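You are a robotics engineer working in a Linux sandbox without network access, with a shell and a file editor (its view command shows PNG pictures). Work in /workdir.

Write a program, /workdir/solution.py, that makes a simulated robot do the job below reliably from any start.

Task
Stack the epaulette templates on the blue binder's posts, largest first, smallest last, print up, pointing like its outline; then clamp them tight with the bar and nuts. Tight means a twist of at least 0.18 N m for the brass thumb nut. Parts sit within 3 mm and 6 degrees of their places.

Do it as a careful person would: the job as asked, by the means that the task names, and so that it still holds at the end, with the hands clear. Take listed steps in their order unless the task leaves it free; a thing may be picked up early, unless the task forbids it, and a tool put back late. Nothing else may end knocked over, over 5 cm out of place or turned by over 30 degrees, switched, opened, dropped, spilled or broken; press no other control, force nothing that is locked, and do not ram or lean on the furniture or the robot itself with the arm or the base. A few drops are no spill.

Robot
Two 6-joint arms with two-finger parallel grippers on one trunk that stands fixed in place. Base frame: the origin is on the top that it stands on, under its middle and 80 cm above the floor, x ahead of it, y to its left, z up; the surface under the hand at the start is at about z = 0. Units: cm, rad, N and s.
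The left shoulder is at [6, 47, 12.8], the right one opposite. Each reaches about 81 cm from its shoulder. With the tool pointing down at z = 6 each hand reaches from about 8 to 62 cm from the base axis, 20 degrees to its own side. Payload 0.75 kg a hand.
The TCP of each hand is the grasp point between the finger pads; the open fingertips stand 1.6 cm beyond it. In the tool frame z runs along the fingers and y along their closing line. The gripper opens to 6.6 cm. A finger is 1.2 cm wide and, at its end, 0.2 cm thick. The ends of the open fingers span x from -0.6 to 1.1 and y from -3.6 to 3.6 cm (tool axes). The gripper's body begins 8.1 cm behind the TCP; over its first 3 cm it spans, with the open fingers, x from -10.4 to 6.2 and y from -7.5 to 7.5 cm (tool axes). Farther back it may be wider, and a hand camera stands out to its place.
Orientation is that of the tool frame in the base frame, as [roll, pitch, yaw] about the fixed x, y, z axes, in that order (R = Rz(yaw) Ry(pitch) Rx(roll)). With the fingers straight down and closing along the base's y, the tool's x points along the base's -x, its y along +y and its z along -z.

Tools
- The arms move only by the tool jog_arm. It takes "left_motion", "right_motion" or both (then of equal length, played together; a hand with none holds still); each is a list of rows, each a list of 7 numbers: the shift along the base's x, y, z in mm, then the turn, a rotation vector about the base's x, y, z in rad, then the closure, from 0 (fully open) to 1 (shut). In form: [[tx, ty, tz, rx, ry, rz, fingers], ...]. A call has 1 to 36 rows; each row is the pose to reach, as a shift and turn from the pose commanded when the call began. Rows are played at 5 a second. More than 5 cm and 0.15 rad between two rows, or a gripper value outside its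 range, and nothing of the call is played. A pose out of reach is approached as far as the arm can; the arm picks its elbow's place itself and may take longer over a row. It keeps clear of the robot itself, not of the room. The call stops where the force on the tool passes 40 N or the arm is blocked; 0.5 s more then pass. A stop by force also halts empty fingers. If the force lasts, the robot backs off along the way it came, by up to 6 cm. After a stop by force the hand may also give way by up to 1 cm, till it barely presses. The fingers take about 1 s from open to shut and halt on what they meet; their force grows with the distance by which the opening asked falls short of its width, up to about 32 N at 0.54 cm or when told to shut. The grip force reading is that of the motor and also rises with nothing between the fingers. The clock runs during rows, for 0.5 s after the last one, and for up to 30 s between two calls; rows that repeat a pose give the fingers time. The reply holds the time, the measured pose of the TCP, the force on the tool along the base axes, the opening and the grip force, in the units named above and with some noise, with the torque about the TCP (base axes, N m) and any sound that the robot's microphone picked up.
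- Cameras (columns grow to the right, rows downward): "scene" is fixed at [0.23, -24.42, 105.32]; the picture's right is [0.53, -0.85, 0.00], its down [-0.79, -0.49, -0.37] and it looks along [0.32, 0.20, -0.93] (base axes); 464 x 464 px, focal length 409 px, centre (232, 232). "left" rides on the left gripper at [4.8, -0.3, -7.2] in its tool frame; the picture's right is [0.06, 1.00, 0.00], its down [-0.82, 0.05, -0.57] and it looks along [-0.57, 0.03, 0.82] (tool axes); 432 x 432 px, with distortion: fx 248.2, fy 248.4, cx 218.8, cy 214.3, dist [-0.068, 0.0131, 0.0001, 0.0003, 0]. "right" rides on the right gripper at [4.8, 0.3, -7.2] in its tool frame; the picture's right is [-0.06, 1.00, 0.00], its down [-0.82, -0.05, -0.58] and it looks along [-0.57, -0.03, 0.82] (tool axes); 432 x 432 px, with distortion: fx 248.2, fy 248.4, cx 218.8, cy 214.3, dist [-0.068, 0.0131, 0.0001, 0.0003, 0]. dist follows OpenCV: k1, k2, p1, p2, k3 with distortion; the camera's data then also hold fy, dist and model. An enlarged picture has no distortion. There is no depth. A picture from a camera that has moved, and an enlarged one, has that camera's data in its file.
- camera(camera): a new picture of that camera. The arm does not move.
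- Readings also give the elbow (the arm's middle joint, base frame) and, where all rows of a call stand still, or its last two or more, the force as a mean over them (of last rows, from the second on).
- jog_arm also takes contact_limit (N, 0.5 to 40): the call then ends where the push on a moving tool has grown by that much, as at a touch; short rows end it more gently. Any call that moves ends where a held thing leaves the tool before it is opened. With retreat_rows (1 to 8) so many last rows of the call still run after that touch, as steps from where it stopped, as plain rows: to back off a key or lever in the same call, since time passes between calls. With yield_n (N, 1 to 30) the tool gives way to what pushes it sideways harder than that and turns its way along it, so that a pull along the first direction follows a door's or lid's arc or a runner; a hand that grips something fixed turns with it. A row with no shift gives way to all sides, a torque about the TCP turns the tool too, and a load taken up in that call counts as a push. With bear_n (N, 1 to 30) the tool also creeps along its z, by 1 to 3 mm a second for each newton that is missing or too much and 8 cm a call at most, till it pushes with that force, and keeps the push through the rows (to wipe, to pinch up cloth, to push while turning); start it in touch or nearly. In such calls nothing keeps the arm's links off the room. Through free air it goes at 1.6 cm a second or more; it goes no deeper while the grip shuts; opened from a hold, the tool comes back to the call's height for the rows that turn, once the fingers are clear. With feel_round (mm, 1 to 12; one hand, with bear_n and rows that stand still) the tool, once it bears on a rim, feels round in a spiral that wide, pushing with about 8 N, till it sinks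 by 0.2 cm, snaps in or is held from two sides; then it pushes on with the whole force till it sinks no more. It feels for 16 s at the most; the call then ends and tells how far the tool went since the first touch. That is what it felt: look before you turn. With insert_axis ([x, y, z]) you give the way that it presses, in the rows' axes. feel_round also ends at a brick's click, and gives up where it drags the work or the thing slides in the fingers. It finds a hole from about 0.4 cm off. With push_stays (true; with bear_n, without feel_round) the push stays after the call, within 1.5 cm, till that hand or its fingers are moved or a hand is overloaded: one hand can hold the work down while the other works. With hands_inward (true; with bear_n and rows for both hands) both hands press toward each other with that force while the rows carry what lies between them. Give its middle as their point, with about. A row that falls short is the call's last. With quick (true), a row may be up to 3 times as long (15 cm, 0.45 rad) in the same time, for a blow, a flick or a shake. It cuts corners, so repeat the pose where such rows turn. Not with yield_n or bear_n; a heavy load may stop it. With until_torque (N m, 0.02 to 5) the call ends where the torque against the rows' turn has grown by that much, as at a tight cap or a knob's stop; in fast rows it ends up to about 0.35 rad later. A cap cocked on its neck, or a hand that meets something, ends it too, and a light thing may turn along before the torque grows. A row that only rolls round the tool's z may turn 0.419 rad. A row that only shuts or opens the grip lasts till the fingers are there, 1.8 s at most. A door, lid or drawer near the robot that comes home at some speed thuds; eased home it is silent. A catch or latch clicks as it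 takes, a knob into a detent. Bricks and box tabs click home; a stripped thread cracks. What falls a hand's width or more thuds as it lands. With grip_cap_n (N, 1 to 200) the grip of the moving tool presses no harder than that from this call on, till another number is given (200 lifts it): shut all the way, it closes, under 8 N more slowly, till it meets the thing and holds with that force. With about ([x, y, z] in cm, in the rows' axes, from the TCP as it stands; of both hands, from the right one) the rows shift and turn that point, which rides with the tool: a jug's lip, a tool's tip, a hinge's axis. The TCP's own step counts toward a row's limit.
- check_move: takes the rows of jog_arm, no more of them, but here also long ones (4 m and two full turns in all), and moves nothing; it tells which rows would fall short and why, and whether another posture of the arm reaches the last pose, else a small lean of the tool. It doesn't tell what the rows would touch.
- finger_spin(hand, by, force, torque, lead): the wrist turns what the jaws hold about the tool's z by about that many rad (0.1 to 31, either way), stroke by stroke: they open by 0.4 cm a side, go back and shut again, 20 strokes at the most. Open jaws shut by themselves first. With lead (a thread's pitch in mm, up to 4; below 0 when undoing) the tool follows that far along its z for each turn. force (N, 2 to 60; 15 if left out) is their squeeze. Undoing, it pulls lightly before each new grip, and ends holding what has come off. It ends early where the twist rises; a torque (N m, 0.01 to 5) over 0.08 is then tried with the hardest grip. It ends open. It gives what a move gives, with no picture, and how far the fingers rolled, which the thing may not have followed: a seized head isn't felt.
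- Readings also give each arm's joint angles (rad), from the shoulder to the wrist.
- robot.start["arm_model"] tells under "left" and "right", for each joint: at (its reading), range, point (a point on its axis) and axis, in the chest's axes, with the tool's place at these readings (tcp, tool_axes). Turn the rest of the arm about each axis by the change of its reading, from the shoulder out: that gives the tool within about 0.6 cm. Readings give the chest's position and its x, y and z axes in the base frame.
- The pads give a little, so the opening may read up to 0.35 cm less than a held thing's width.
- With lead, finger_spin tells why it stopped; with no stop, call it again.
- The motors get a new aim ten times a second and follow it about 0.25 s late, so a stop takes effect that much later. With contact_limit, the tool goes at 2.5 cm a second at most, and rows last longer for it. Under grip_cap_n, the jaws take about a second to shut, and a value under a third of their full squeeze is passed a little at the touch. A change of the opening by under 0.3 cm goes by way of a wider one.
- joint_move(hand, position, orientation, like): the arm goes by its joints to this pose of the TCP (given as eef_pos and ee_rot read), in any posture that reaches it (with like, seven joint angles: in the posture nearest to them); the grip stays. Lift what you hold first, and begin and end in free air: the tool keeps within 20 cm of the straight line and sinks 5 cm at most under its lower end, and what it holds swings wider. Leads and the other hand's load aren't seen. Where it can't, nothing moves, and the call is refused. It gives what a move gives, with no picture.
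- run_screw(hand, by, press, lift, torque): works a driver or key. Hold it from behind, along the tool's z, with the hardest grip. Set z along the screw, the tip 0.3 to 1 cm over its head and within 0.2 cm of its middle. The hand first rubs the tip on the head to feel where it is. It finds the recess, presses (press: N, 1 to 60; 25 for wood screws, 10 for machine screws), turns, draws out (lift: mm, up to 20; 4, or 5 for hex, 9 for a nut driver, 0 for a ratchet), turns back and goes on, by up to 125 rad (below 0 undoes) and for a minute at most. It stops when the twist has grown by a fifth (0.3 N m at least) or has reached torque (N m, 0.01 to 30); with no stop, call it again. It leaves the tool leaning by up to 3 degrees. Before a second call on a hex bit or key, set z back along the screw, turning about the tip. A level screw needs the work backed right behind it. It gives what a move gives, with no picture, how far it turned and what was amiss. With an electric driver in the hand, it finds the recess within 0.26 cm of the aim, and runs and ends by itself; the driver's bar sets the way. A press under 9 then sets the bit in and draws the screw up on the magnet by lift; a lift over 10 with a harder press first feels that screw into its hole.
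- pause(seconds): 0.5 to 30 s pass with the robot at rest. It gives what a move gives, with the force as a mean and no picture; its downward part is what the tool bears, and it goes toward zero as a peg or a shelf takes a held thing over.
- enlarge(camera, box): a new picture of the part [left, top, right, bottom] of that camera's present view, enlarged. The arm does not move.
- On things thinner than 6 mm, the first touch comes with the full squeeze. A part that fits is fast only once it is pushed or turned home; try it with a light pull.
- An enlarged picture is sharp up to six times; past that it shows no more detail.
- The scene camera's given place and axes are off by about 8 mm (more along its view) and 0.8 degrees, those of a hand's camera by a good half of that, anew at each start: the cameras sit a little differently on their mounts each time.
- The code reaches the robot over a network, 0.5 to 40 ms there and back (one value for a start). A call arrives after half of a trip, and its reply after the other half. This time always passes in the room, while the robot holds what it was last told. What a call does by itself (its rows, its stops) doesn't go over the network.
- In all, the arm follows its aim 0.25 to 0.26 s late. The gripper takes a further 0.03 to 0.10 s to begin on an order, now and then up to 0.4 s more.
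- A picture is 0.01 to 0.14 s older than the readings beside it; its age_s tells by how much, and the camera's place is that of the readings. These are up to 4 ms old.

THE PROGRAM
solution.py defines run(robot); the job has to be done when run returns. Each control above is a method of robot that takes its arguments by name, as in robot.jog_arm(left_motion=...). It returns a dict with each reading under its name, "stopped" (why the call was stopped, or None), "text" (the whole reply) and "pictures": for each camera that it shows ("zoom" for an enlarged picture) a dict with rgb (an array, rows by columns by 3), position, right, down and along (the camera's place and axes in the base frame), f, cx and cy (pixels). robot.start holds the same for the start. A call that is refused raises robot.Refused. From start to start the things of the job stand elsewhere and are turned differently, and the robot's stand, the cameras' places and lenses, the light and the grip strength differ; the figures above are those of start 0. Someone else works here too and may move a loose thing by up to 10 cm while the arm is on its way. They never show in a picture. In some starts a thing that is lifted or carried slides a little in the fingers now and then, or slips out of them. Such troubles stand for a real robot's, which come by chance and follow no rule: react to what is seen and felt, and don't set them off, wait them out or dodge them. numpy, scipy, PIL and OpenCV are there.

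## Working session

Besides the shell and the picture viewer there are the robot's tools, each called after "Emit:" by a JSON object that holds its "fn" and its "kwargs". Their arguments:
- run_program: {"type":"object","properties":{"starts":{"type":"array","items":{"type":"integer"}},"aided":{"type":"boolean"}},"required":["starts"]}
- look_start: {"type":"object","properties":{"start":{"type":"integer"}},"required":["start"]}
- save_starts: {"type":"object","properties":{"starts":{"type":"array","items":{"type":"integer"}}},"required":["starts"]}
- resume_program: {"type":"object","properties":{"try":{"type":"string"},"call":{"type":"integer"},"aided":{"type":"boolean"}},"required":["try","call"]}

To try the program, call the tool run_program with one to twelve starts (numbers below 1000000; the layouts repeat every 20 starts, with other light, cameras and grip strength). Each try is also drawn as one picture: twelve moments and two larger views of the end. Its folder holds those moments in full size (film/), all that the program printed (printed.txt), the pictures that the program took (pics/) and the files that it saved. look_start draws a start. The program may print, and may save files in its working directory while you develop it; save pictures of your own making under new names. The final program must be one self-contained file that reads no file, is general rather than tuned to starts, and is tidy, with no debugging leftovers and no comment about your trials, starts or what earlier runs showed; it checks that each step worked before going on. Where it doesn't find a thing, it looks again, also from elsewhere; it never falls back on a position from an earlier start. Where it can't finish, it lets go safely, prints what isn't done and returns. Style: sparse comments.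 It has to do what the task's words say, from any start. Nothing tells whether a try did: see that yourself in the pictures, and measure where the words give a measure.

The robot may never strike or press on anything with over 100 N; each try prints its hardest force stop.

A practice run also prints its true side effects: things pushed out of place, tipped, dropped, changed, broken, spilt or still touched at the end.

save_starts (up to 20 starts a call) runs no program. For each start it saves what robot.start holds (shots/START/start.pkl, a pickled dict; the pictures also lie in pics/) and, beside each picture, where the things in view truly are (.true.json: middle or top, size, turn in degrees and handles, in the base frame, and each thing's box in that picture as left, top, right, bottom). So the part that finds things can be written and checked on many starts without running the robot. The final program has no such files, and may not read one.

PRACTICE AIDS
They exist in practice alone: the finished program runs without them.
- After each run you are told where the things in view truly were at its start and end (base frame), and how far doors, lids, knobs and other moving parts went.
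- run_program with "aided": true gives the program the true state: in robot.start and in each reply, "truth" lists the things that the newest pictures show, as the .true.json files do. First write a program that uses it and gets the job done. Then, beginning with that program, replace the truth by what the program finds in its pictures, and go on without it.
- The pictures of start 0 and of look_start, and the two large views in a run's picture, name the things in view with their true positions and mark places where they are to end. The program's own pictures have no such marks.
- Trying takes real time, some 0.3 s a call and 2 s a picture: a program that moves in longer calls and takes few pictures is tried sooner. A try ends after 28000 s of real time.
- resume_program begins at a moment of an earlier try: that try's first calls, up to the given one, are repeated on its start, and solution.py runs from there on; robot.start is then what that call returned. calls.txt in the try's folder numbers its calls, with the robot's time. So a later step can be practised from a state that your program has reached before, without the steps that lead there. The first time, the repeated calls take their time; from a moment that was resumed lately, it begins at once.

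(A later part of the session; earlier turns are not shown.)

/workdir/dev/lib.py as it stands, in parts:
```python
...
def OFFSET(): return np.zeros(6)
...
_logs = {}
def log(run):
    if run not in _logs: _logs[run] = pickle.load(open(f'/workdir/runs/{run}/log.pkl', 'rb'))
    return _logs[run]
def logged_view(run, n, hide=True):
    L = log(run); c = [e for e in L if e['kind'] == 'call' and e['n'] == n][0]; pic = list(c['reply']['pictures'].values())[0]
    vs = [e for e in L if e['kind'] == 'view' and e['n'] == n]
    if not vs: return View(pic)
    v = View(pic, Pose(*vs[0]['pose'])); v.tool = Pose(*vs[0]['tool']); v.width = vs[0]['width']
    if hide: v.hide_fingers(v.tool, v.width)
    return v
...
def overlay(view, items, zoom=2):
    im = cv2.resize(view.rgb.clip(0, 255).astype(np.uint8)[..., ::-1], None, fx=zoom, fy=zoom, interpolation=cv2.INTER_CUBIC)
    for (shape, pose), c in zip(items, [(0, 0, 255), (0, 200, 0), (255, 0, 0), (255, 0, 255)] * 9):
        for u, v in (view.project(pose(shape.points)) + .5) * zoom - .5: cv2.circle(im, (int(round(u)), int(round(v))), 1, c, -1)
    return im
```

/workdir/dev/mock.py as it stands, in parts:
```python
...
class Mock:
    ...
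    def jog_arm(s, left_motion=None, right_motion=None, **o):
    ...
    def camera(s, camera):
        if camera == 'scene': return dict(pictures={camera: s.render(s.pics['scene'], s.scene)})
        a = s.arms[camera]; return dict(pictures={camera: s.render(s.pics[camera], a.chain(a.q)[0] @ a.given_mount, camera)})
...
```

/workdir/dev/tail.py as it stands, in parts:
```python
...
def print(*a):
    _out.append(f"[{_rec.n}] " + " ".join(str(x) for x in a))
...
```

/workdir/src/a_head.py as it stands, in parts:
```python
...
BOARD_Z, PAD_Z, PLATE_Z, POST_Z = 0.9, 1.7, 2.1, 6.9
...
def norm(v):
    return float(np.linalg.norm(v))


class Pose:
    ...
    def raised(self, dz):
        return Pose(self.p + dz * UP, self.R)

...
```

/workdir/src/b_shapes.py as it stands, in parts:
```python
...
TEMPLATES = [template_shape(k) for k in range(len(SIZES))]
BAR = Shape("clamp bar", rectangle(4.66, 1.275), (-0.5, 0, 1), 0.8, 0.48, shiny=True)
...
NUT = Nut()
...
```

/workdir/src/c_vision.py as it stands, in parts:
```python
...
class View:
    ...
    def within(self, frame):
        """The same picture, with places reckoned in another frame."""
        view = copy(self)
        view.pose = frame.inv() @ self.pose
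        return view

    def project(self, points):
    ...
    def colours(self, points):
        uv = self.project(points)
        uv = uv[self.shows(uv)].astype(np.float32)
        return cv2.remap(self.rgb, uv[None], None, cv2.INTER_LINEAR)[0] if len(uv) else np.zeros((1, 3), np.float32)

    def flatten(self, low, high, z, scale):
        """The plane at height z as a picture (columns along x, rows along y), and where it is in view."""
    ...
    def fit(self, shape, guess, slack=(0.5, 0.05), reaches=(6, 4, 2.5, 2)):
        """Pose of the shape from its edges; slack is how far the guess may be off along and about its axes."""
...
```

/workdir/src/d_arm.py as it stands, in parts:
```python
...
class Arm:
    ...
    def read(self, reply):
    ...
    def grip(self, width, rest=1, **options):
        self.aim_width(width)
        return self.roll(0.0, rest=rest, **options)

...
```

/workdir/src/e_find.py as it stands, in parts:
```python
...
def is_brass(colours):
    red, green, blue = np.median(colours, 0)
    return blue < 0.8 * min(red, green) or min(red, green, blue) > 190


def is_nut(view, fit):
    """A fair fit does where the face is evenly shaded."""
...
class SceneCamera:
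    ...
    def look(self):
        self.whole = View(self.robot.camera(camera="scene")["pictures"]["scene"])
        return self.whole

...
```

```bash
cd /workdir && sed -n '/stack the template 3XL/,/stack the template 2XL/p' runs/019_start24/out.txt | grep -v trim | cut -c1-120 | head -60; grep -B9 -A5 TROUBLE runs/019_start39/out.txt | cut -c1-120; grep -B3 -A8 "missed" runs/019_start33/out.txt | cut -c1-120; cat dev/views.py
```

```text
[23] == stack the template 3XL 42.1
[26]   noted clamp bar [19.03  4.06  2.11] 90 0 False
[27]   noted template M [34.23 25.89  1.71] -90 0 False
[27]   noted template L [18.39 25.75  1.64] -90 0 False
[27]   noted template 3XL [26.34 25.87  1.56] -90 0 False
[28]   noted template 2XL [ 18.81 -17.44   0.96] -90 1 False
[28]   noted template XL [ 34.64 -17.3    1.18] -90 1 False
[28]   noted template S [ 26.67 -17.37   1.3 ] -90 1 False
[34]   sight template 3XL 1.00 1.00 [26.19 25.9   2.2 ] [-89.6   0.1]
[37]   sight template 3XL 1.00 0.90 [26.18 25.92  2.17] [-89.5   0.1]
[41]   at grasp [ 0.3 -0.8 -0.9  1.3  0.8 -0.5] [-0.1  0.1  0.3]
[42]   width 5.08 5.155 24.4
[46]   held 0.75 0.63 [ 0.1  0.2 -0.3  0.1  0.1  0.4]
[46] TROUBLE the template 3XL is not seen in the hand
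[56]   binder left 1.00 1.00 [-0.  -0.3 -0.3 -0.2 -0.1 -0. ]
[56]   placed 0.00 1.00 beneath 0.00 [0. 0. 0. 0. 0. 0.]
[59]   noted template 3XL [26.33 25.91  1.58] -90 0 False
[66]   sight template 3XL 1.00 1.00 [26.18 25.97  2.18] [-89.7   0.3]
[69]   sight template 3XL 1.00 0.88 [26.16 25.98  2.15] [-89.8   0.1]
[72]   at grasp [-0.1  0.1 -1.1  0.8  1.  -0.3] [ 0.  -0.1 -0.2]
[73]   width 5.08 5.155 24.1
[77]   held 0.95 0.64 [ 0.8 -1.1 -0.   0.3 -0.   0.2]
[81]   gap 0.0 [-0.2  0.7 -1.8 -0.8 -1.3  0.3] [ 1.1 -1.6  0.6]
[82]   gap -0.5 [-1.   0.4  0.4 -1.1 -1.3  0.2] [ 1.2 -1.2 -0.4]
[83]   gap -1.0 [-0.8  0.   2.8 -1.5 -1.5  0.3] [ 1.3 -1.   0.5]
[84]   held 0.80 0.64 [ 0.  0. -0.  0.  0. -0.]
[84]   holes [-2.99 -0.08 -0.35  3.01 -0.05 -0.19]
[88]   gap 0.0 [-0.9  0.8  0.7 -3.  -3.   0.7] [ 1.5 -3.8 -0.1]
[89]   gap -0.45 [-0.6  0.8 -0.4 -3.2 -2.9  0.7] [ 0.2 -1.3  1.3]
[89]   holes [-3.05 -0.07 -0.4   2.94 -0.01 -0.07]
[89]   holes [-3.05 -0.07 -0.4   2.94 -0.01 -0.07]
[90]   held 0.82 0.64 [-0. -0. -0. -0.  0. -0.]
[90]   holes [-3.05 -0.07 -0.5   2.94 -0.01 -0.17]
[91]   down 0.9 [-0.4  0.2 -0.1 -0.1 -0.1 -0.2] [ 0.6 -2.   2.3]
[92]   down 1.7 [ 0.   0.3  0.2 -0.4  0.1  0.2] [ 1.  -4.2  1.5]
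[95]   binder left 0.82 0.99 [ 0.2 -0.1  0.9  0.8  0.2  0.1]
[95]   placed 0.16 1.00 beneath 0.00 [ 0.   0.1  0.   0.  -0.   0.6]
[97]   noted template 3XL [29.59  4.35  1.48] -89 1 False
[105]   sight template 3XL 0.78 0.99 [29.4   4.21  2.61] [-89.    1.8]
[108]   sight template 3XL 0.94 0.76 [29.41  4.19  2.46] [-88.9   0.3]
[111]   at grasp [ 0.1  0.8  2.4 -0.5  0.2 -0.2] [-1.3  4.  13.5]
[112]   width 5.08 5.155 24.2
[116]   held 1.00 0.72 [ 1.3  0.9 -1.2 -0.1  6.2 -0.7]
[120]   gap 0.0 [-0.3 -1.3 -0.1  3.6  3.1 -0.8] [-0.5 -0.3  2.4]
[121]   gap -0.5 [ 0.4 -2.   3.9  3.2  2.7 -0.8] [-0.3  0.4  7.8]
[122]   gap -1.0 [ 0.8 -2.3  8.9  2.1  2.  -0.6] [-0.8  1.8 11.6]
[123]   held 0.88 0.71 [-0.3 -0.   0.6  0.2 -2.5 -0.1]
[123]   holes [-2.79  0.09  0.38  3.21  0.03  0.43]
[126]   held 0.72 0.71 [ 0.3  0.  -0.2  0.   0.6 -0. ]
[126] TROUBLE the template 3XL is not seen in the hand
[134]   binder left 0.77 1.00 [-0.4  0.9  1.1 -0.1  1.1 -0.3]
[134]   placed 0.31 1.00 beneath 0.00 [-0.3 -2.8  0.2 -0.1  0.  -0.3]
[136]   noted template 3XL [29.46  4.44  1.51] -90 1 False
[142]   plan left False 0.25
[145]   sight template 3XL 0.80 1.00 [29.24  4.27  2.6 ] [-89.5   2.6]
[146]   plan left False 0.25
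[148]   sight template 3XL 0.74 0.90 [29.25  4.22  2.43] [-89.5   0.4]
[152]   at grasp [-0.  -0.8  3.  -0.1 -0.4 -0.2] [-2.9  3.8 12.3]
[153]   width 5.08 5.155 23.9
[157]   held 0.78 0.77 [ 0.9  0.2 -0.   0.3  0.  -0.2]
[295]   nut 1.00 1.00 [49.99 22.53  1.39] 0
[296]   plan left 0.0 0.16
[300]   near 0.58 1.00 [-4.1  0.6 -0.   0.  -0.  -0. ]
[301]     trim [-0.2  1.  -1.2  0.6  1.8 -0.2] [-1.3 -1.   0. ]
[302]     trim [ 0.8 -0.3 -0.3  0.3  1.5 -0.2] [-0.7  0.   0.1]
[303]     trim [ 0.5 -1.1 -2.7  0.   1.7  0.2] [ 0.7 -0.1  0.7]
[304]     trim [ 1.7 -0.2  1.9  0.4  1.8  0.4] [-1.9  0.9 -0.3]
[304]   at grasp [ 1.7 -0.2  1.9  0.4  1.8  0.4] [-1.9  0.9 -0.3]
[305]   width 0.0 2.68 16.9
[305] TROUBLE the fingers missed the thumb nut
[311]   noted thumb nut [21.58 -0.71  2.3 ] -0 0 False
[314]   noted thumb nut [52.46 18.1   2.3 ] -0 0 False
[318]   nut 0.75 1.00 [21.45 -0.79  1.4 ] 0
[320]   plan left 0.0 0.23
[323]   near 0.62 1.00 [-0.4 -1.2  9.  -0.   0.  -0. ]
[250]     trim [-0.3  0.7  0.6 -0.7  0.3  0.1] [0.  0.  1.8]
[250]   at grasp [-0.3  0.7  0.6 -0.7  0.3  0.1] [0.  0.  1.8]
[251]   width 0.0 3.6399999999999997 25.6
[251] TROUBLE the fingers missed the template S
[256]   binder left 0.81 0.95 [ 0.7 -0.8 -0.  -0.1 -0.2  0. ]
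[256]   placed 0.41 1.00 beneath 1.00 [0.5 0.8 0.1 0.  0.  0.2]
[259]   noted template S [26.92 -2.06  1.77] -88 1 False
[265]   plan right False 0.55
[268]   sight template S 1.00 1.00 [26.92 -2.47  1.93] [-91.    7.4]
[269]   plan right False 0.55
[271]   sight template S 1.00 1.00 [26.92 -2.47  1.95] [-90.8   7.5]
[272]     trim [ 1.   0.9 -0.2 -0.8 -0.2  0.2] [-0.7 -1.2  1. ]
# python3 dev/views.py out RUN:N [RUN:N ...]  -> montage of logged pictures (call numbers as in out.txt)
import sys, pickle, cv2, numpy as np
cache = {}
def pic(run, n):
    if run not in cache: cache[run] = pickle.load(open(f'/workdir/runs/{run}/log.pkl', 'rb'))
    e = [e for e in cache[run] if e['kind'] == 'call' and e['n'] >= n and e['name'] in ('camera', 'enlarge')][0]
    return list(e['reply']['pictures'].values())[0]
if __name__ == '__main__':
    ims = []; run = None
    for a in sys.argv[3:]:
        if ':' in a: run, a = a.split(':')
        im = cv2.resize(np.ascontiguousarray(pic(run, int(a))['rgb'][..., ::-1]), (432, 432)); cv2.putText(im, f'{run[4:]}:{a}', (4, 14), 0, .5, (0, 255, 0)); ims.append(im)
    c = int(sys.argv[2]); ims += [0 * ims[0]] * (-len(ims) % c)
    cv2.imwrite(sys.argv[1], np.vstack([np.hstack(ims[i:i + c]) for i in range(0, len(ims), c)]))
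```

```bash
cd /workdir && python3 dev/views.py /tmp/a.png 3 019_start24:46 95 134 019_start21:256 267 019_start39:300
```

```text
(no output)
```

View /tmp/a.png

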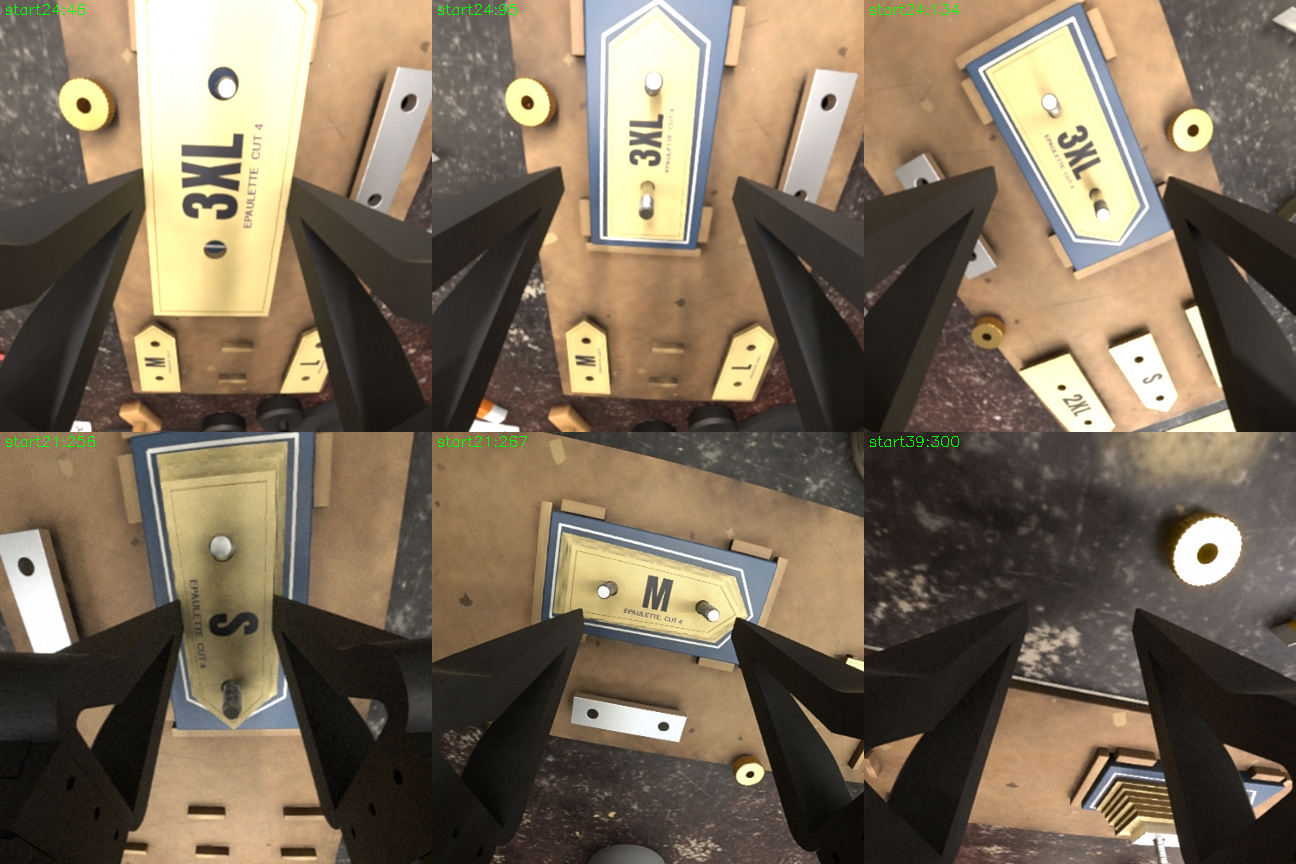

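```bash
cd /workdir && python3 - <<'E'
import glob,re,collections
T=collections.defaultdict(list)
for d in sorted(glob.glob('runs/01[89]*')):
    lean=0.15
    for l in open(d+'/out.txt'):
        if '== ' in l: step=l.split()[-2]; lean=0.15
        m=re.search(r'plan (\w+) (True|False) (\S+)',l)
        if m: lean=float(m.group(3))
        m=re.search(r'width (\S+) (\S+)',l)
        if m and step!='nut': T[step,lean].append(round(float(m.group(1))-float(m.group(2)),2))
for k in sorted(T): print(k,' '.join(f'{-100*x:.0f}' for x in T[k]))
E
grep -n -A12 "stack the template S" runs/019_start35/out.txt | cut -c1-100; grep -E "^ *(26[0-6])\b" runs/019_start35/calls.txt | cut -c1-150
```

```text
('2XL', 0.15) 7
('2XL', 0.25) 8
('2XL', 0.45) 10 7 9 9 6 8 8 9 8 9
('2XL', 0.55) 9 8 9 7 6 9 9 10
('2XL', 0.65) 11
('3XL', 0.15) 8 8 8 8 8 8 8 8 8 10 6 8 8 8 8 7 8 8 11 8 8 8
('3XL', 0.25) 8
('L', 0.15) 9 9 8 9 9 8 7 7 6 9 6 9
('L', 0.25) 5 8 7 7 7 8 11
('M', 0.15) 6 8 6 5 6 8 7 6 8 5 6 6 6 6 8 6 9 7 7
('M', 0.25) 8
('S', 0.15) 8
('S', 0.25) 7 364 364 364 364
('S', 0.35) 364
('S', 0.45) 8 6 18 8 7 8 8 8 8
('S', 0.55) 21 25 22 7 26 17 364 9 33
('S', 0.65) 26
('XL', 0.15) 7
('XL', 0.25) 8
('XL', 0.45) 9 8 9 9 8 9 8 8 8
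('XL', 0.55) 7 7 11 6 7 9 10 10
('XL', 0.65) 11
('bar', 0.15) 7 7 7 5 7 7 6 7 3 5 7 4 5 5 4 5 5 5
212:[252] == stack the template S 314.6
213-[254]   plan right False 0.55
214-[257]   sight template S 1.00 1.00 [26.5  -7.77  1.99] [-90.2   0.7]
215-[258]   plan right False 0.55
216-[260]   sight template S 1.00 1.00 [26.49 -7.79  1.96] [-90.3   0.4]
217-[261]     trim [-0.5 -0.9  0.1 -1.   0.5  0.3] [-0.3  1.4  1.4]
218-[262]     trim [ 1.  -0.1 -1.4 -1.1  0.5 -0.1] [-0.9  0.6  0.8]
219-[263]     trim [-0.   0.6  0.  -0.2  1.1  0.6] [0.4 0.4 0.6]
220-[263]   at grasp [-0.   0.6  0.  -0.2  1.1  0.6] [0.4 0.4 0.6]
221-[264]   width 3.31 3.6399999999999997 33.1
222-[268]   held 1.00 0.72 [-35.9  -1.9   0.6  -0.3   0.8   1.4]
223-[269]     trim [-2.6  1.   2.2  0.5 -0.   0.3] [ 0.6  2.9 -0.7]
224-[270]     trim [ 0.2 -1.2  1.3 -0.2 -0.5 -0.2] [ 1.8  3.8 -0.4]
260 324.0 s camera
261 325.6 s jog_arm
262 326.9 s jog_arm
263 328.2 s jog_arm
264 330.1 s jog_arm
265 331.4 s jog_arm
266 333.6 s jog_arm
```

```bash
cd /workdir && cp solution.py dev/sol_019.py && cat > solution.py <<'E'
import numpy as np
def run(robot):
    def rows(ws, **k):
        return robot.jog_arm(right_motion=[[0, 0, 0, 0, 0, 0, float(np.clip(1 - w / 6.6, 0, 1))] for w in ws], **k)
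    def tell(name, r):
        t = robot.camera(camera='right')['truth']
        t = t['things'] if isinstance(t, dict) else t
        s = [(np.round(x['centre'], 2).tolist(), x.get('yaw')) for x in t if 'epaulette' in x['name'] and x['centre'][1] < 3]
        print(name, r['t'], r['right_width'], r['right_finger_force'], s)
    tell('start', rows([5.14]))
    for name, ws in [('slow10', list(np.linspace(5.14, 3.0, 11)[1:]) + [0]), ('slow5', list(np.linspace(5.14, 3.0, 6)[1:]) + [0]),
                     ('near', [3.95, 3.95, 3.0, 0]), ('direct3', [3.0, 3.0, 0]), ('normal', [0, 0]), ('normal', [0, 0])]:
        tell(name, rows(ws, grip_cap_n=200))
        tell('open', rows([5.14, 5.14]))
E
```

```text
(no output)
```

Emit:
{"fn": "resume_program", "kwargs": {"try": "019_start35", "call": 263, "aided": true}}

```text
start 35: the program ran to its end; ended at 351 s after 26 calls; force stops 0; side effects: none; picture: runs/020_start35/film.png
truly, at the start (base frame, cm): epaulette template middle [26.5, 35.8, 1.9], turned -90.0 degrees; epaulette template middle [18.5, -7.8, 1.9], turned -90.0 degrees; epaulette template middle [34.5, -7.8, 1.9], turned -90.0 degrees; epaulette template middle [18.5, 35.8, 1.9], turned -90.0 degrees; epaulette template middle [34.5, 35.8, 1.9], turned -90.0 degrees; epaulette template middle [26.5, -7.8, 1.9], turned -90.0 degrees; clamp bar middle [19.0, 14.0, 2.1], turned -90.0 degrees; brass thumb nut middle [21.3, 22.4, 1.6], turned 64.0 degrees; brass thumb nut middle [35.5, 26.1, 1.6], turned -122.0 degrees; cuff tab pattern middle [48.5, -37.9, 0.1], turned 90.0 degrees; waist tab pattern middle [49.5, -37.2, 0.3], turned 90.0 degrees; pocket facing pattern middle [49.2, -37.1, 0.2], turned 90.0 degrees; foil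 wrapped pen middle [55.9, -46.2, 0.5], turned 172.0 degrees; amber ballpoint pen middle [55.6, -47.2, 0.4], turned 173.0 degrees; blank pattern card middle [26.2, -36.5, 0.1], turned 90.0 degrees; pocket flap pattern middle [51.0, -32.9, 0.4], turned 90.0 degrees
truly, at the end (base frame, cm): epaulette template middle [29.5, 14.0, 2.3], turned -90.0 degrees; epaulette template middle [29.5, 14.0, 2.7], turned -90.0 degrees; epaulette template middle [29.5, 14.1, 3.1], turned -90.0 degrees; epaulette template middle [29.5, 14.0, 3.5], turned -90.0 degrees; epaulette template middle [29.5, 14.1, 3.9], turned -91.0 degrees; epaulette template middle [26.2, -1.6, 1.7], turned -88.0 degrees; clamp bar middle [19.0, 14.0, 2.1], turned -90.0 degrees; brass thumb nut middle [21.3, 22.4, 1.6], turned 64.0 degrees; brass thumb nut middle [35.5, 26.1, 1.6], turned -122.0 degrees; rubber stamp middle [38.0, 51.0, 3.9], turned 115.0 degrees; iron pattern weight middle [19.0, 50.0, 2.4], turned 90.0 degrees; iron pattern weight middle [26.5, 54.5, 2.4], turned 90.0 degrees; template board middle [26.5, 14.0, 0.9], turned -90.0 degrees; template binder middle [29.5, 14.0, 3.9], turned -90.0 degrees; pen pot middle [20.0, 64.0, 4.9], turned 90.0 degrees; blank pattern card middle [26.2, -36.5, 0.1], turned 90.0 degrees
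start 329.0 5.17 0.0 [([26.5, -7.8, 1.9], -90.0)]
slow10 332.7 3.34 31.6 [([26.5, -4.9, 1.9], -90.0)]
open 333.9 5.13 0.0 [([26.5, -4.9, 1.9], -90.0)]
slow5 336.1 3.31 32.1 [([26.5, -3.7, 1.9], -89.0)]
open 337.3 5.09 0.0 [([26.5, -3.7, 2.0], -89.0)]
near 339.3 0.0 25.7 [([26.2, -1.6, 1.7], -88.0)]
open 340.9 5.13 0.1 [([26.2, -1.6, 1.7], -88.0)]
direct3 342.8 0.0 24.8 [([26.2, -1.6, 1.7], -88.0)]
open 344.4 5.17 0.1 [([26.2, -1.6, 1.7], -88.0)]
normal 346.0 0.0 23.8 [([26.2, -1.6, 1.7], -88.0)]
open 347.5 5.13 0.1 [([26.2, -1.6, 1.7], -88.0)]
normal 349.1 0.0 25.5 [([26.2, -1.6, 1.7], -88.0)]
open 350.6 5.17 0.0 [([26.2, -1.6, 1.7], -88.0)]
```

```bash
cd /workdir && cat > solution.py <<'E'
import numpy as np
def run(robot):
    def rows(ws, d=(0, 0, 0), **k):
        return robot.jog_arm(right_motion=[[*d, 0, 0, 0, float(np.clip(1 - w / 6.6, 0, 1))] for w in ws], **k)
    def tell(name, r):
        t = robot.camera(camera='right')['truth']
        t = t['things'] if isinstance(t, dict) else t
        s = [(np.round(x['centre'], 2).tolist(), x.get('yaw')) for x in t if 'epaulette' in x['name'] and x['centre'][1] < 3]
        print(name, r['right_eef_pos'], r['right_width'], r['right_finger_force'], s)
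    tell('start', rows([5.14]))
    tell('down', rows([5.14] * 3, (0, 0, -5)))
    tell('shut', rows([0, 0], grip_cap_n=200))
    rows([5.14, 5.14])
    tell('shut', rows([0, 0], grip_cap_n=200))
    rows([5.14, 5.14])
    tell('up', rows([5.14] * 3, (0, 0, 9)))
    tell('light', rows([3.55] * 2))
    tell('light', rows([3.2] * 2))
    tell('shut', rows([0, 0]))
E
```

```text
(no output)
```

Emit:
{"fn": "resume_program", "kwargs": {"try": "019_start35", "call": 263, "aided": true}}

```text
start 35: the program ran to its end; ended at 340 s after 18 calls; force stops 0; side effects: template s is still touched; picture: runs/021_start35/film.png
truly, at the start (base frame, cm): epaulette template middle [26.5, 35.8, 1.9], turned -90.0 degrees; epaulette template middle [18.5, -7.8, 1.9], turned -90.0 degrees; epaulette template middle [34.5, -7.8, 1.9], turned -90.0 degrees; epaulette template middle [18.5, 35.8, 1.9], turned -90.0 degrees; epaulette template middle [34.5, 35.8, 1.9], turned -90.0 degrees; epaulette template middle [26.5, -7.8, 1.9], turned -90.0 degrees; clamp bar middle [19.0, 14.0, 2.1], turned -90.0 degrees; brass thumb nut middle [21.3, 22.4, 1.6], turned 64.0 degrees; brass thumb nut middle [35.5, 26.1, 1.6], turned -122.0 degrees; cuff tab pattern middle [48.5, -37.9, 0.1], turned 90.0 degrees; waist tab pattern middle [49.5, -37.2, 0.3], turned 90.0 degrees; pocket facing pattern middle [49.2, -37.1, 0.2], turned 90.0 degrees; foil wrapped pen middle [55.9, -46.2, 0.5], turned 172.0 degrees; amber ballpoint pen middle [55.6, -47.2, 0.4], turned 173.0 degrees; blank pattern card middle [26.2, -36.5, 0.1], turned 90.0 degrees; pocket flap pattern middle [51.0, -32.9, 0.4], turned 90.0 degrees
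truly, at the end (base frame, cm): epaulette template middle [29.5, 14.0, 2.3], turned -90.0 degrees; epaulette template middle [29.5, 14.0, 2.7], turned -90.0 degrees; epaulette template middle [29.5, 14.1, 3.1], turned -90.0 degrees; epaulette template middle [29.5, 14.0, 3.5], turned -90.0 degrees; epaulette template middle [29.5, 14.1, 3.9], turned -91.0 degrees; epaulette template middle [26.3, -7.7, 1.9], turned -91.0 degrees; clamp bar middle [19.0, 14.0, 2.1], turned -90.0 degrees; brass thumb nut middle [21.3, 22.4, 1.6], turned 64.0 degrees; brass thumb nut middle [35.5, 26.1, 1.6], turned -122.0 degrees; rubber stamp middle [38.0, 51.0, 3.9], turned 115.0 degrees; iron pattern weight middle [19.0, 50.0, 2.4], turned 90.0 degrees; iron pattern weight middle [26.5, 54.5, 2.4], turned 90.0 degrees; template board middle [26.5, 14.0, 0.9], turned -90.0 degrees; template binder middle [29.5, 14.0, 3.9], turned -90.0 degrees; pen pot middle [20.0, 64.0, 4.9], turned 90.0 degrees; blank pattern card middle [26.2, -36.5, 0.1], turned 90.0 degrees
start [26.44, -8.21, 3.13] 5.17 0.0 [([26.5, -7.8, 1.9], -90.0)]
down [26.46, -8.16, 2.72] 5.17 0.0 [([26.5, -7.8, 1.9], -90.0)]
shut [26.52, -8.22, 2.65] 3.53 33.3 [([26.5, -7.7, 1.9], -90.0)]
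shut [26.46, -8.21, 2.68] 3.53 33.0 [([26.5, -7.7, 1.9], -90.0)]
up [26.25, -8.52, 2.7] 5.17 0.6 [([26.5, -7.7, 1.9], -90.0)]
light [26.29, -8.62, 2.73] 3.69 0.1 [([26.3, -7.7, 1.9], -91.0)]
light [26.31, -8.61, 2.73] 3.53 29.5 [([26.3, -7.7, 1.9], -91.0)]
shut [26.32, -8.61, 2.73] 3.53 29.5 [([26.3, -7.7, 1.9], -91.0)]
```

```bash
cd /workdir
cat dev/seatviews.py; grep -h "errors" runs/019_start24/out.txt; ls runs/019_start24 | head -20
```

```text
exec(open('/workdir/dev/lib.py').read())
import re, os
def seat_views(runs):
    for run in runs:
        s=int(run.split('start')[1])%20
        bar=[t for t in truth(s) if t['name']=='clamp bar'][0]['centre']; B=level(bar[0]+10.5,bar[1],PLATE_Z,-np.pi/2)
        k=-1
        for l in open(f'/workdir/runs/{run}/out.txt'):
            if '== stack' in l: k+=1
            m=re.match(r'\[(\d+)\] +placed (.*)',l)
            if m:
                v=logged_view(run,int(m[1])); P=copy(v); P.clear=v.clear.copy()
                g=v.match(OUTLINE,B.p,1.0,[PLATE_Z],around(B.yaw,.03,5))[0][1]
                f=v.fit(OUTLINE,g,(.3,.3,.02,.002,.002,.02))
                yield run,int(m[1]),k,v,(f.pose if f.good(.5) else g),m[2]
        _logs.clear()
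[14]   errors [-0.3  0.1 -0.   1.8  1.8 -2. ] [0.03 0.02 0.46] [28.82  3.71  2.1 ] -90.2
[23]   errors [ 0.1 -0.1  0.   0.8 -0.6  5.6] [ 0.05  0.23 -0.24] [29.35  4.09  2.1 ] -89.6
calls.txt
film
film.png
log.pkl
out.txt
pics
printed.txt
solution.py
```

```bash
cd /workdir && cat > dev/replay.py <<'E'
# replays a logged try with its own solution.py and dumps the poses at each look -> events.pkl
import sys, pickle, os
run = sys.argv[1]; d = f'/workdir/runs/{run}'
L = pickle.load(open(d + '/log.pkl', 'rb')); calls = [e for e in L if e['kind'] == 'call']
class Refused(Exception): pass
class R:
    start = [e for e in L if e['kind'] == 'start'][0]['reply']; n = 0
    def __getattr__(s, name):
        def f(**k):
            if name == 'jog_arm' and max(len(v) for a, v in k.items() if a.endswith('motion')) > 36: raise Refused('rows')
            e = calls[R.n]; R.n += 1; assert e['name'] == name, (R.n, name); return e['reply']
        return f
R.Refused = Refused
G = {}; exec(open(d + '/solution.py').read().split('# ---- development only')[0], G)
G.update(print=lambda *a: 0, mm=lambda d: d, OFFSET=lambda: G['np'].zeros(6))
ev = []; P = lambda p: None if p is None else (p.p, p.R)
def hook(cls, name, after):
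    f = getattr(G[cls], name) if cls else G[name]
    def g(*a, **k):
        r = f(*a, **k); after(r, *a); return r
    setattr(G[cls], name, g) if cls else G.__setitem__(name, g)
hook('Stacker', 'sight', lambda r, s, view, shape, guess, reach: ev.append(dict(kind='near' if reach < 2 else 'far', n=R.n, shape=shape.name, pose=P(r and r[1]), found=r and r[0].name)))
hook(None, 'fit_held', lambda r, view, shape, pose: ev.append(dict(kind='held', n=R.n, shape=shape.name, guess=P(pose), pose=P(r.pose), support=r.support)))
hook('Stacker', 'is_seated', lambda r, s, arm, shape: ev.append(dict(kind='seat', n=R.n, shape=shape.name, binder=P(s.bench.binder), top=s.bench.top, said=bool(r))))
hook(None, 'fit_nut', lambda r, view, guesses, *a: ev.append(dict(kind='nut', n=R.n, by=sys._getframe(2).f_code.co_name, guess=P(guesses[0]), pose=P(r.pose), support=r.support)))
hook('Bench', 'sight_binder', lambda r, s, *a: ev.append(dict(kind='binder', n=R.n, binder=P(s.binder))))
G['run'](R()); pickle.dump(ev, open(d + '/events.pkl', 'wb')); print(run, R.n, len(calls), len(ev), end='; ')
E
time (ls runs | grep -E '^01[89]' | OMP_NUM_THREADS=1 xargs -P2 -n1 python3 dev/replay.py)
```

```text
018_start11 592 592 180; 018_start10 660 660 240; 018_start14 611 611 184; 018_start18 683 683 194; 018_start2 630 630 178; 018_start5 650 650 177; 018_start7 691 691 198; 019_start20 638 638 148; 018_start9 295 295 47; 019_start21 352 352 76; 019_start23 636 636 144; 019_start26 586 586 174; 019_start24 784 784 189; 019_start28 662 662 159; 019_start29 625 625 137; 019_start33 736 736 289; 019_start35 702 702 229; 019_start36 637 637 172; 019_start37 651 651 204; 019_start39 668 668 207; 
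real	5m50.375s
user	11m6.534s
sys	0m6.243s
```

```bash
cd /workdir && cat >> src/c_vision.py <<'E'

class Label:
    """The large print between a template's holes, as one view showed it."""
    HALF, SCALE = np.array([2.2, 1.2]), 16

    def __init__(self, view, pose):
        self.ink = self.sample(view, pose, 0)

    def sample(self, view, pose, margin):
        rgb, clear = view.within(pose).flatten(-self.HALF - margin, self.HALF + margin, 0, self.SCALE)
        light = np.log(cv2.GaussianBlur(rgb.mean(2), (0, 0), 0.8) + 10)
        paper = cv2.GaussianBlur(light * clear, (0, 0), 4) / (cv2.GaussianBlur(clear, (0, 0), 4) + 1e-4)
        return (light - paper) * clear

    def find(self, view, pose, margin):
        """How well the print is seen on a face within margin of the pose, and that face's pose."""
        scores = cv2.matchTemplate(self.sample(view, pose, margin), self.ink, cv2.TM_CCORR_NORMED)
        _, likeness, _, spot = cv2.minMaxLoc(scores)
        return likeness, pose @ Pose((*(np.array(spot) / self.SCALE - margin), 0))

E
cat > dev/labeltest.py <<'E'
exec(open('/workdir/dev/lib.py').read())
import os
S={s.name:s for s in TEMPLATES+[BAR]}
rows=[];held=[]
for run in sorted(r for r in os.listdir('/workdir/runs') if os.path.exists(f'/workdir/runs/{r}/events.pkl')):
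    labels={}
    for e in pickle.load(open(f'/workdir/runs/{run}/events.pkl','rb')):
        if e['kind']=='near' and e['pose'] and e['found']==e['shape'] and e['shape'] not in labels and 'bar' not in e['shape']:
            labels[e['shape']]=Label(logged_view(run,e['n']),Pose(*e['pose']))
        if e['kind']=='held' and e['shape'] in labels:
            v=logged_view(run,e['n']); l,p=labels[e['shape']].find(v,Pose(*e['pose']),0.25)
            l2,p2=labels[e['shape']].find(v,Pose(*e['guess']),np.array([4,.3]))
            held.append((l,l2,norm(p.p-e['pose'][0]),norm(p2.p-e['pose'][0]),e['support'],run,e['n']))
        if e['kind']=='seat':
            v=logged_view(run,e['n']); B=Pose(*e['binder']); sh=S[e['shape']]
            at=lambda z:B.raised(z-PLATE_Z)
            k=(TEMPLATES+[BAR]).index(sh)
            own=labels[sh.name].find(v,at(e['top']+.4),.125)[0] if sh.name in labels else -1
            hang=labels[sh.name].find(v,at(5.5),.125)[0] if sh.name in labels else -1
            # a hanging one, seen as if seated: same as a seated one sought that much lower
            low=labels[sh.name].find(v,at(e['top']+.4-(5.1-e['top'])),.125)[0] if sh.name in labels else -1
            prev=labels[TEMPLATES[k-1].name].find(v,at(e['top']),.125)[0] if k else -1
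            rows.append((sh.name,e['said'],own,prev,hang,low,run,e['n']))
    _logs.clear()
for name in S:
    for said in (True,False):
        R=np.array([r[2:6] for r in rows if r[0]==name and r[1]==said])
        if len(R): print(name,said,len(R),'own/prev/hang/low min',R.min(0),'max',R.max(0))
print([(r[6][4:],r[7],round(r[2],2)) for r in rows if not r[1] and '3XL' in r[0]])
H=np.array([h[:5] for h in held]); print('held',len(H),'pct',np.percentile(H,[0,1,5,50,95,100],axis=0))
for h in sorted(held)[:6]: print(np.round(h[:5],2),h[5:])
E
python3 dev/labeltest.py
```

```text
template 3XL True 20 own/prev/hang/low min [ 0.88 -1.   -0.08 -0.  ] max [ 0.99 -1.    0.16  0.18]
template 3XL False 3 own/prev/hang/low min [ 0.17 -1.    0.04  0.1 ] max [ 0.98 -1.    0.06  0.38]
template 2XL True 20 own/prev/hang/low min [0.94 0.62 0.04 0.07] max [0.98 0.82 0.39 0.54]
template 2XL False 1 own/prev/hang/low min [0.77 0.97 0.29 0.51] max [0.77 0.97 0.29 0.51]
template XL True 20 own/prev/hang/low min [0.95 0.2  0.11 0.03] max [0.99 0.26 0.73 0.83]
template L True 19 own/prev/hang/low min [ 0.94  0.23 -0.07 -0.1 ] max [0.98 0.3  0.85 0.94]
template L False 6 own/prev/hang/low min [-1.    0.96 -1.   -1.  ] max [-1.    0.98 -1.   -1.  ]
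template M True 19 own/prev/hang/low min [ 0.94  0.01 -0.08 -0.12] max [0.99 0.09 0.74 0.78]
template M False 1 own/prev/hang/low min [0.03 0.97 0.06 0.05] max [0.03 0.97 0.06 0.05]
template S True 18 own/prev/hang/low min [ 0.95 -0.05  0.23  0.25] max [0.98 0.33 0.9  0.92]
template S False 8 own/prev/hang/low min [-0.03  0.94  0.06 -0.05] max [0.11 0.98 0.15 0.22]
clamp bar True 18 own/prev/hang/low min [-1.   -0.08 -1.   -1.  ] max [-1.    0.12 -1.   -1.  ]
[('start24', 56, 0.17), ('start24', 95, 0.98), ('start24', 134, 0.67)]
held 420 pct [[0.9  0.9  0.   0.01 0.72]
 [0.93 0.93 0.   0.01 0.79]
 [0.94 0.94 0.   0.01 0.92]
 [0.97 0.97 0.   0.01 1.  ]
 [0.99 0.99 0.   0.06 1.  ]
 [0.99 0.99 0.06 0.13 1.  ]]
[0.9  0.9  0.   0.01 0.82] ('019_start24', 337)
[0.92 0.91 0.   0.01 1.  ] ('019_start24', 246)
[0.92 0.9  0.   0.05 0.9 ] ('019_start24', 215)
[0.93 0.94 0.   0.01 0.87] ('018_start5', 247)
[0.93 0.94 0.   0.02 0.89] ('018_start5', 241)
[0.93 0.93 0.   0.01 0.96] ('019_start35', 207)
```

```bash
cd /workdir && cat > dev/t2.py <<'E'
exec(open('/workdir/dev/lib.py').read())
import os,re
ink=[];near=[]
for run in sorted(r for r in os.listdir('/workdir/runs') if os.path.exists(f'/workdir/runs/{r}/events.pkl')):
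    E=pickle.load(open(f'/workdir/runs/{run}/events.pkl','rb'))
    B=[e for e in E if e['kind']=='binder']; seat=[e for e in E if e['kind']=='seat']
    b0=B[7]['binder'][0]
    out=open(f'/workdir/runs/{run}/out.txt').read()
    c=re.findall(r'centre \[(.*?)\]',out); c=np.array([x.split() for x in c],float) if c else None
    bar=re.findall(r'stack the clamp bar.*?placed (\S+) \S+ beneath (\S+)',out,re.S)
    print(run[4:],'stack',(10*(seat[-1]['binder'][0]-b0)[:2]).round(0), 'nuts y', '' if c is None else ' '.join(f'{10*y:.0f}' for y in c[:,1]),'bar',bar)
    for e in E:
        if e['kind']=='near' and e['pose'] and 'bar' not in e['shape']: ink.append(Label(logged_view(run,e['n']),Pose(*e['pose'])).ink.std())
        if e['kind']=='nut' and e['by']=='pick':
            v=logged_view(run,e['n']); f=v.fit(NUT,Pose(*e['pose']),(.01,.001),(3.5,)); f.support=e['support']
            near.append((round(e['support'],2),bool(is_nut(v,f)),bool(is_brass(v.colours(f.pose(NUT.face)))),run[4:],e['n']))
    _logs.clear()
print(np.percentile(ink,[0,5,50,100])); print(sorted(near)[:9], [x for x in near if not x[1]])
E
python3 dev/t2.py
```

```text
start10 stack [-1. -1.] nuts y -0 0 -0 0 1 1 1 0 0 1 1 1 1 0 1 1 1 bar [('0.95', '0.24')]
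start11 stack [ 2. -1.] nuts y 0 2 2 1 2 1 2 1 1 1 1 1 2 1 1 1 1 bar [('0.94', '0.20')]
start14 stack [-1. -1.] nuts y 1 1 1 2 1 1 1 1 2 1 2 2 2 2 2 2 2 bar [('1.00', '0.14')]
start18 stack [ 4. -2.] nuts y 0 0 1 0 1 1 0 0 0 1 1 1 1 1 1 1 1 4 bar [('0.95', '0.25')]
start2 stack [-1. -1.] nuts y 0 1 1 1 1 1 1 1 2 2 2 2 2 2 2 2 2 bar [('0.93', '0.19')]
start5 stack [ 0. -1.] nuts y -0 1 1 1 1 1 1 2 2 2 2 2 2 2 2 2 2 bar [('0.95', '0.18')]
start7 stack [ 5. -0.] nuts y 1 1 1 1 1 1 1 1 1 1 1 1 1 2 1 1 1 bar [('0.91', '0.13')]
start9 stack [ 0. -1.] nuts y  bar []
start20 stack [-1. -0.] nuts y -0 0 0 0 2 2 2 2 2 2 2 2 2 2 2 3 3 bar [('0.96', '0.25')]
start21 stack [-2.  0.] nuts y  bar []
start23 stack [ 2. -1.] nuts y 0 1 1 1 1 1 1 1 1 1 1 1 1 0 1 1 0 bar [('0.95', '0.21')]
start24 stack [-2.  1.] nuts y 0 0 1 1 2 2 2 2 2 3 2 3 3 4 4 5 4 bar [('0.91', '0.13')]
start26 stack [4. 1.] nuts y -0 1 1 1 1 2 1 2 2 2 2 2 3 2 2 2 2 bar [('0.99', '0.28')]
start28 stack [ 1. -1.] nuts y 0 1 1 1 2 2 2 2 2 2 2 2 2 1 2 2 2 bar [('0.91', '0.19')]
start29 stack [ 0. -1.] nuts y 0 0 1 1 1 1 1 1 1 1 1 1 1 1 1 1 2 bar [('0.96', '0.19')]
start33 stack [ 4. -2.] nuts y 1 1 1 1 1 1 1 1 1 2 2 1 2 2 2 2 2 bar [('0.94', '0.13')]
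start35 stack [ 2. -1.] nuts y 0 0 1 1 1 1 1 1 2 1 1 2 2 1 1 2 2 bar [('0.95', '0.17')]
start36 stack [ 1. -1.] nuts y 0 1 0 1 1 1 1 1 1 1 1 1 1 2 0 1 1 bar [('1.00', '0.14')]
start37 stack [ 0. -1.] nuts y -0 -0 0 1 1 2 1 1 1 1 1 1 2 2 1 2 1 bar [('0.95', '0.21')]
start39 stack [ 1. -1.] nuts y -1 0 1 0 0 2 1 1 1 1 1 2 2 2 2 2 2 bar [('0.90', '0.15')]
[0.11 0.12 0.17 0.26]
[(0.17, False, True, 'start10', 320), (0.5, False, True, 'start5', 320), (0.56, True, True, 'start33', 421), (0.58, False, False, 'start39', 300), (0.59, False, True, 'start24', 390), (0.62, False, True, 'start39', 323), (0.69, True, True, 'start23', 298), (0.77, True, True, 'start26', 267), (0.81, True, True, 'start18', 331)] [(0.17, False, True, 'start10', 320), (0.5, False, True, 'start5', 320), (0.59, False, True, 'start24', 390), (0.58, False, False, 'start39', 300), (0.62, False, True, 'start39', 323)]
```

```bash
cd /workdir && cat > dev/nutcrop.py <<'E'
exec(open('/workdir/dev/lib.py').read())
ims=[];run=None
for a in sys.argv[2:]:
    if ':' in a: run,a=a.split(':')
    E=[e for e in pickle.load(open(f'/workdir/runs/{run}/events.pkl','rb')) if e['kind']=='nut' and e['n']==int(a)]
    e=max(E,key=lambda e:e['support']); v=logged_view(run,int(a)); p=Pose(*e['pose'])
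    u=(v.project(p.p)*3).astype(int); pair=[]
    for items in ([],[(NUT,p)]):
        im=cv2.copyMakeBorder(overlay(v,items,3),150,150,150,150,0); pair.append(im[u[1]:u[1]+300,u[0]:u[0]+300])
    im=np.vstack(pair); cv2.putText(im,f"{run[4:]}:{a} {e['by']} {e['support']:.2f}",(4,14),0,.5,(0,255,0)); ims.append(cv2.resize(im,(220,440)))
cv2.imwrite(sys.argv[1],np.hstack(ims))
E
python3 dev/nutcrop.py /tmp/a.png 019_start33:421 019_start24:390 019_start39:323 365 018_start7:392 019_start35:339 019_start37:349
```

```text
(no output)
```

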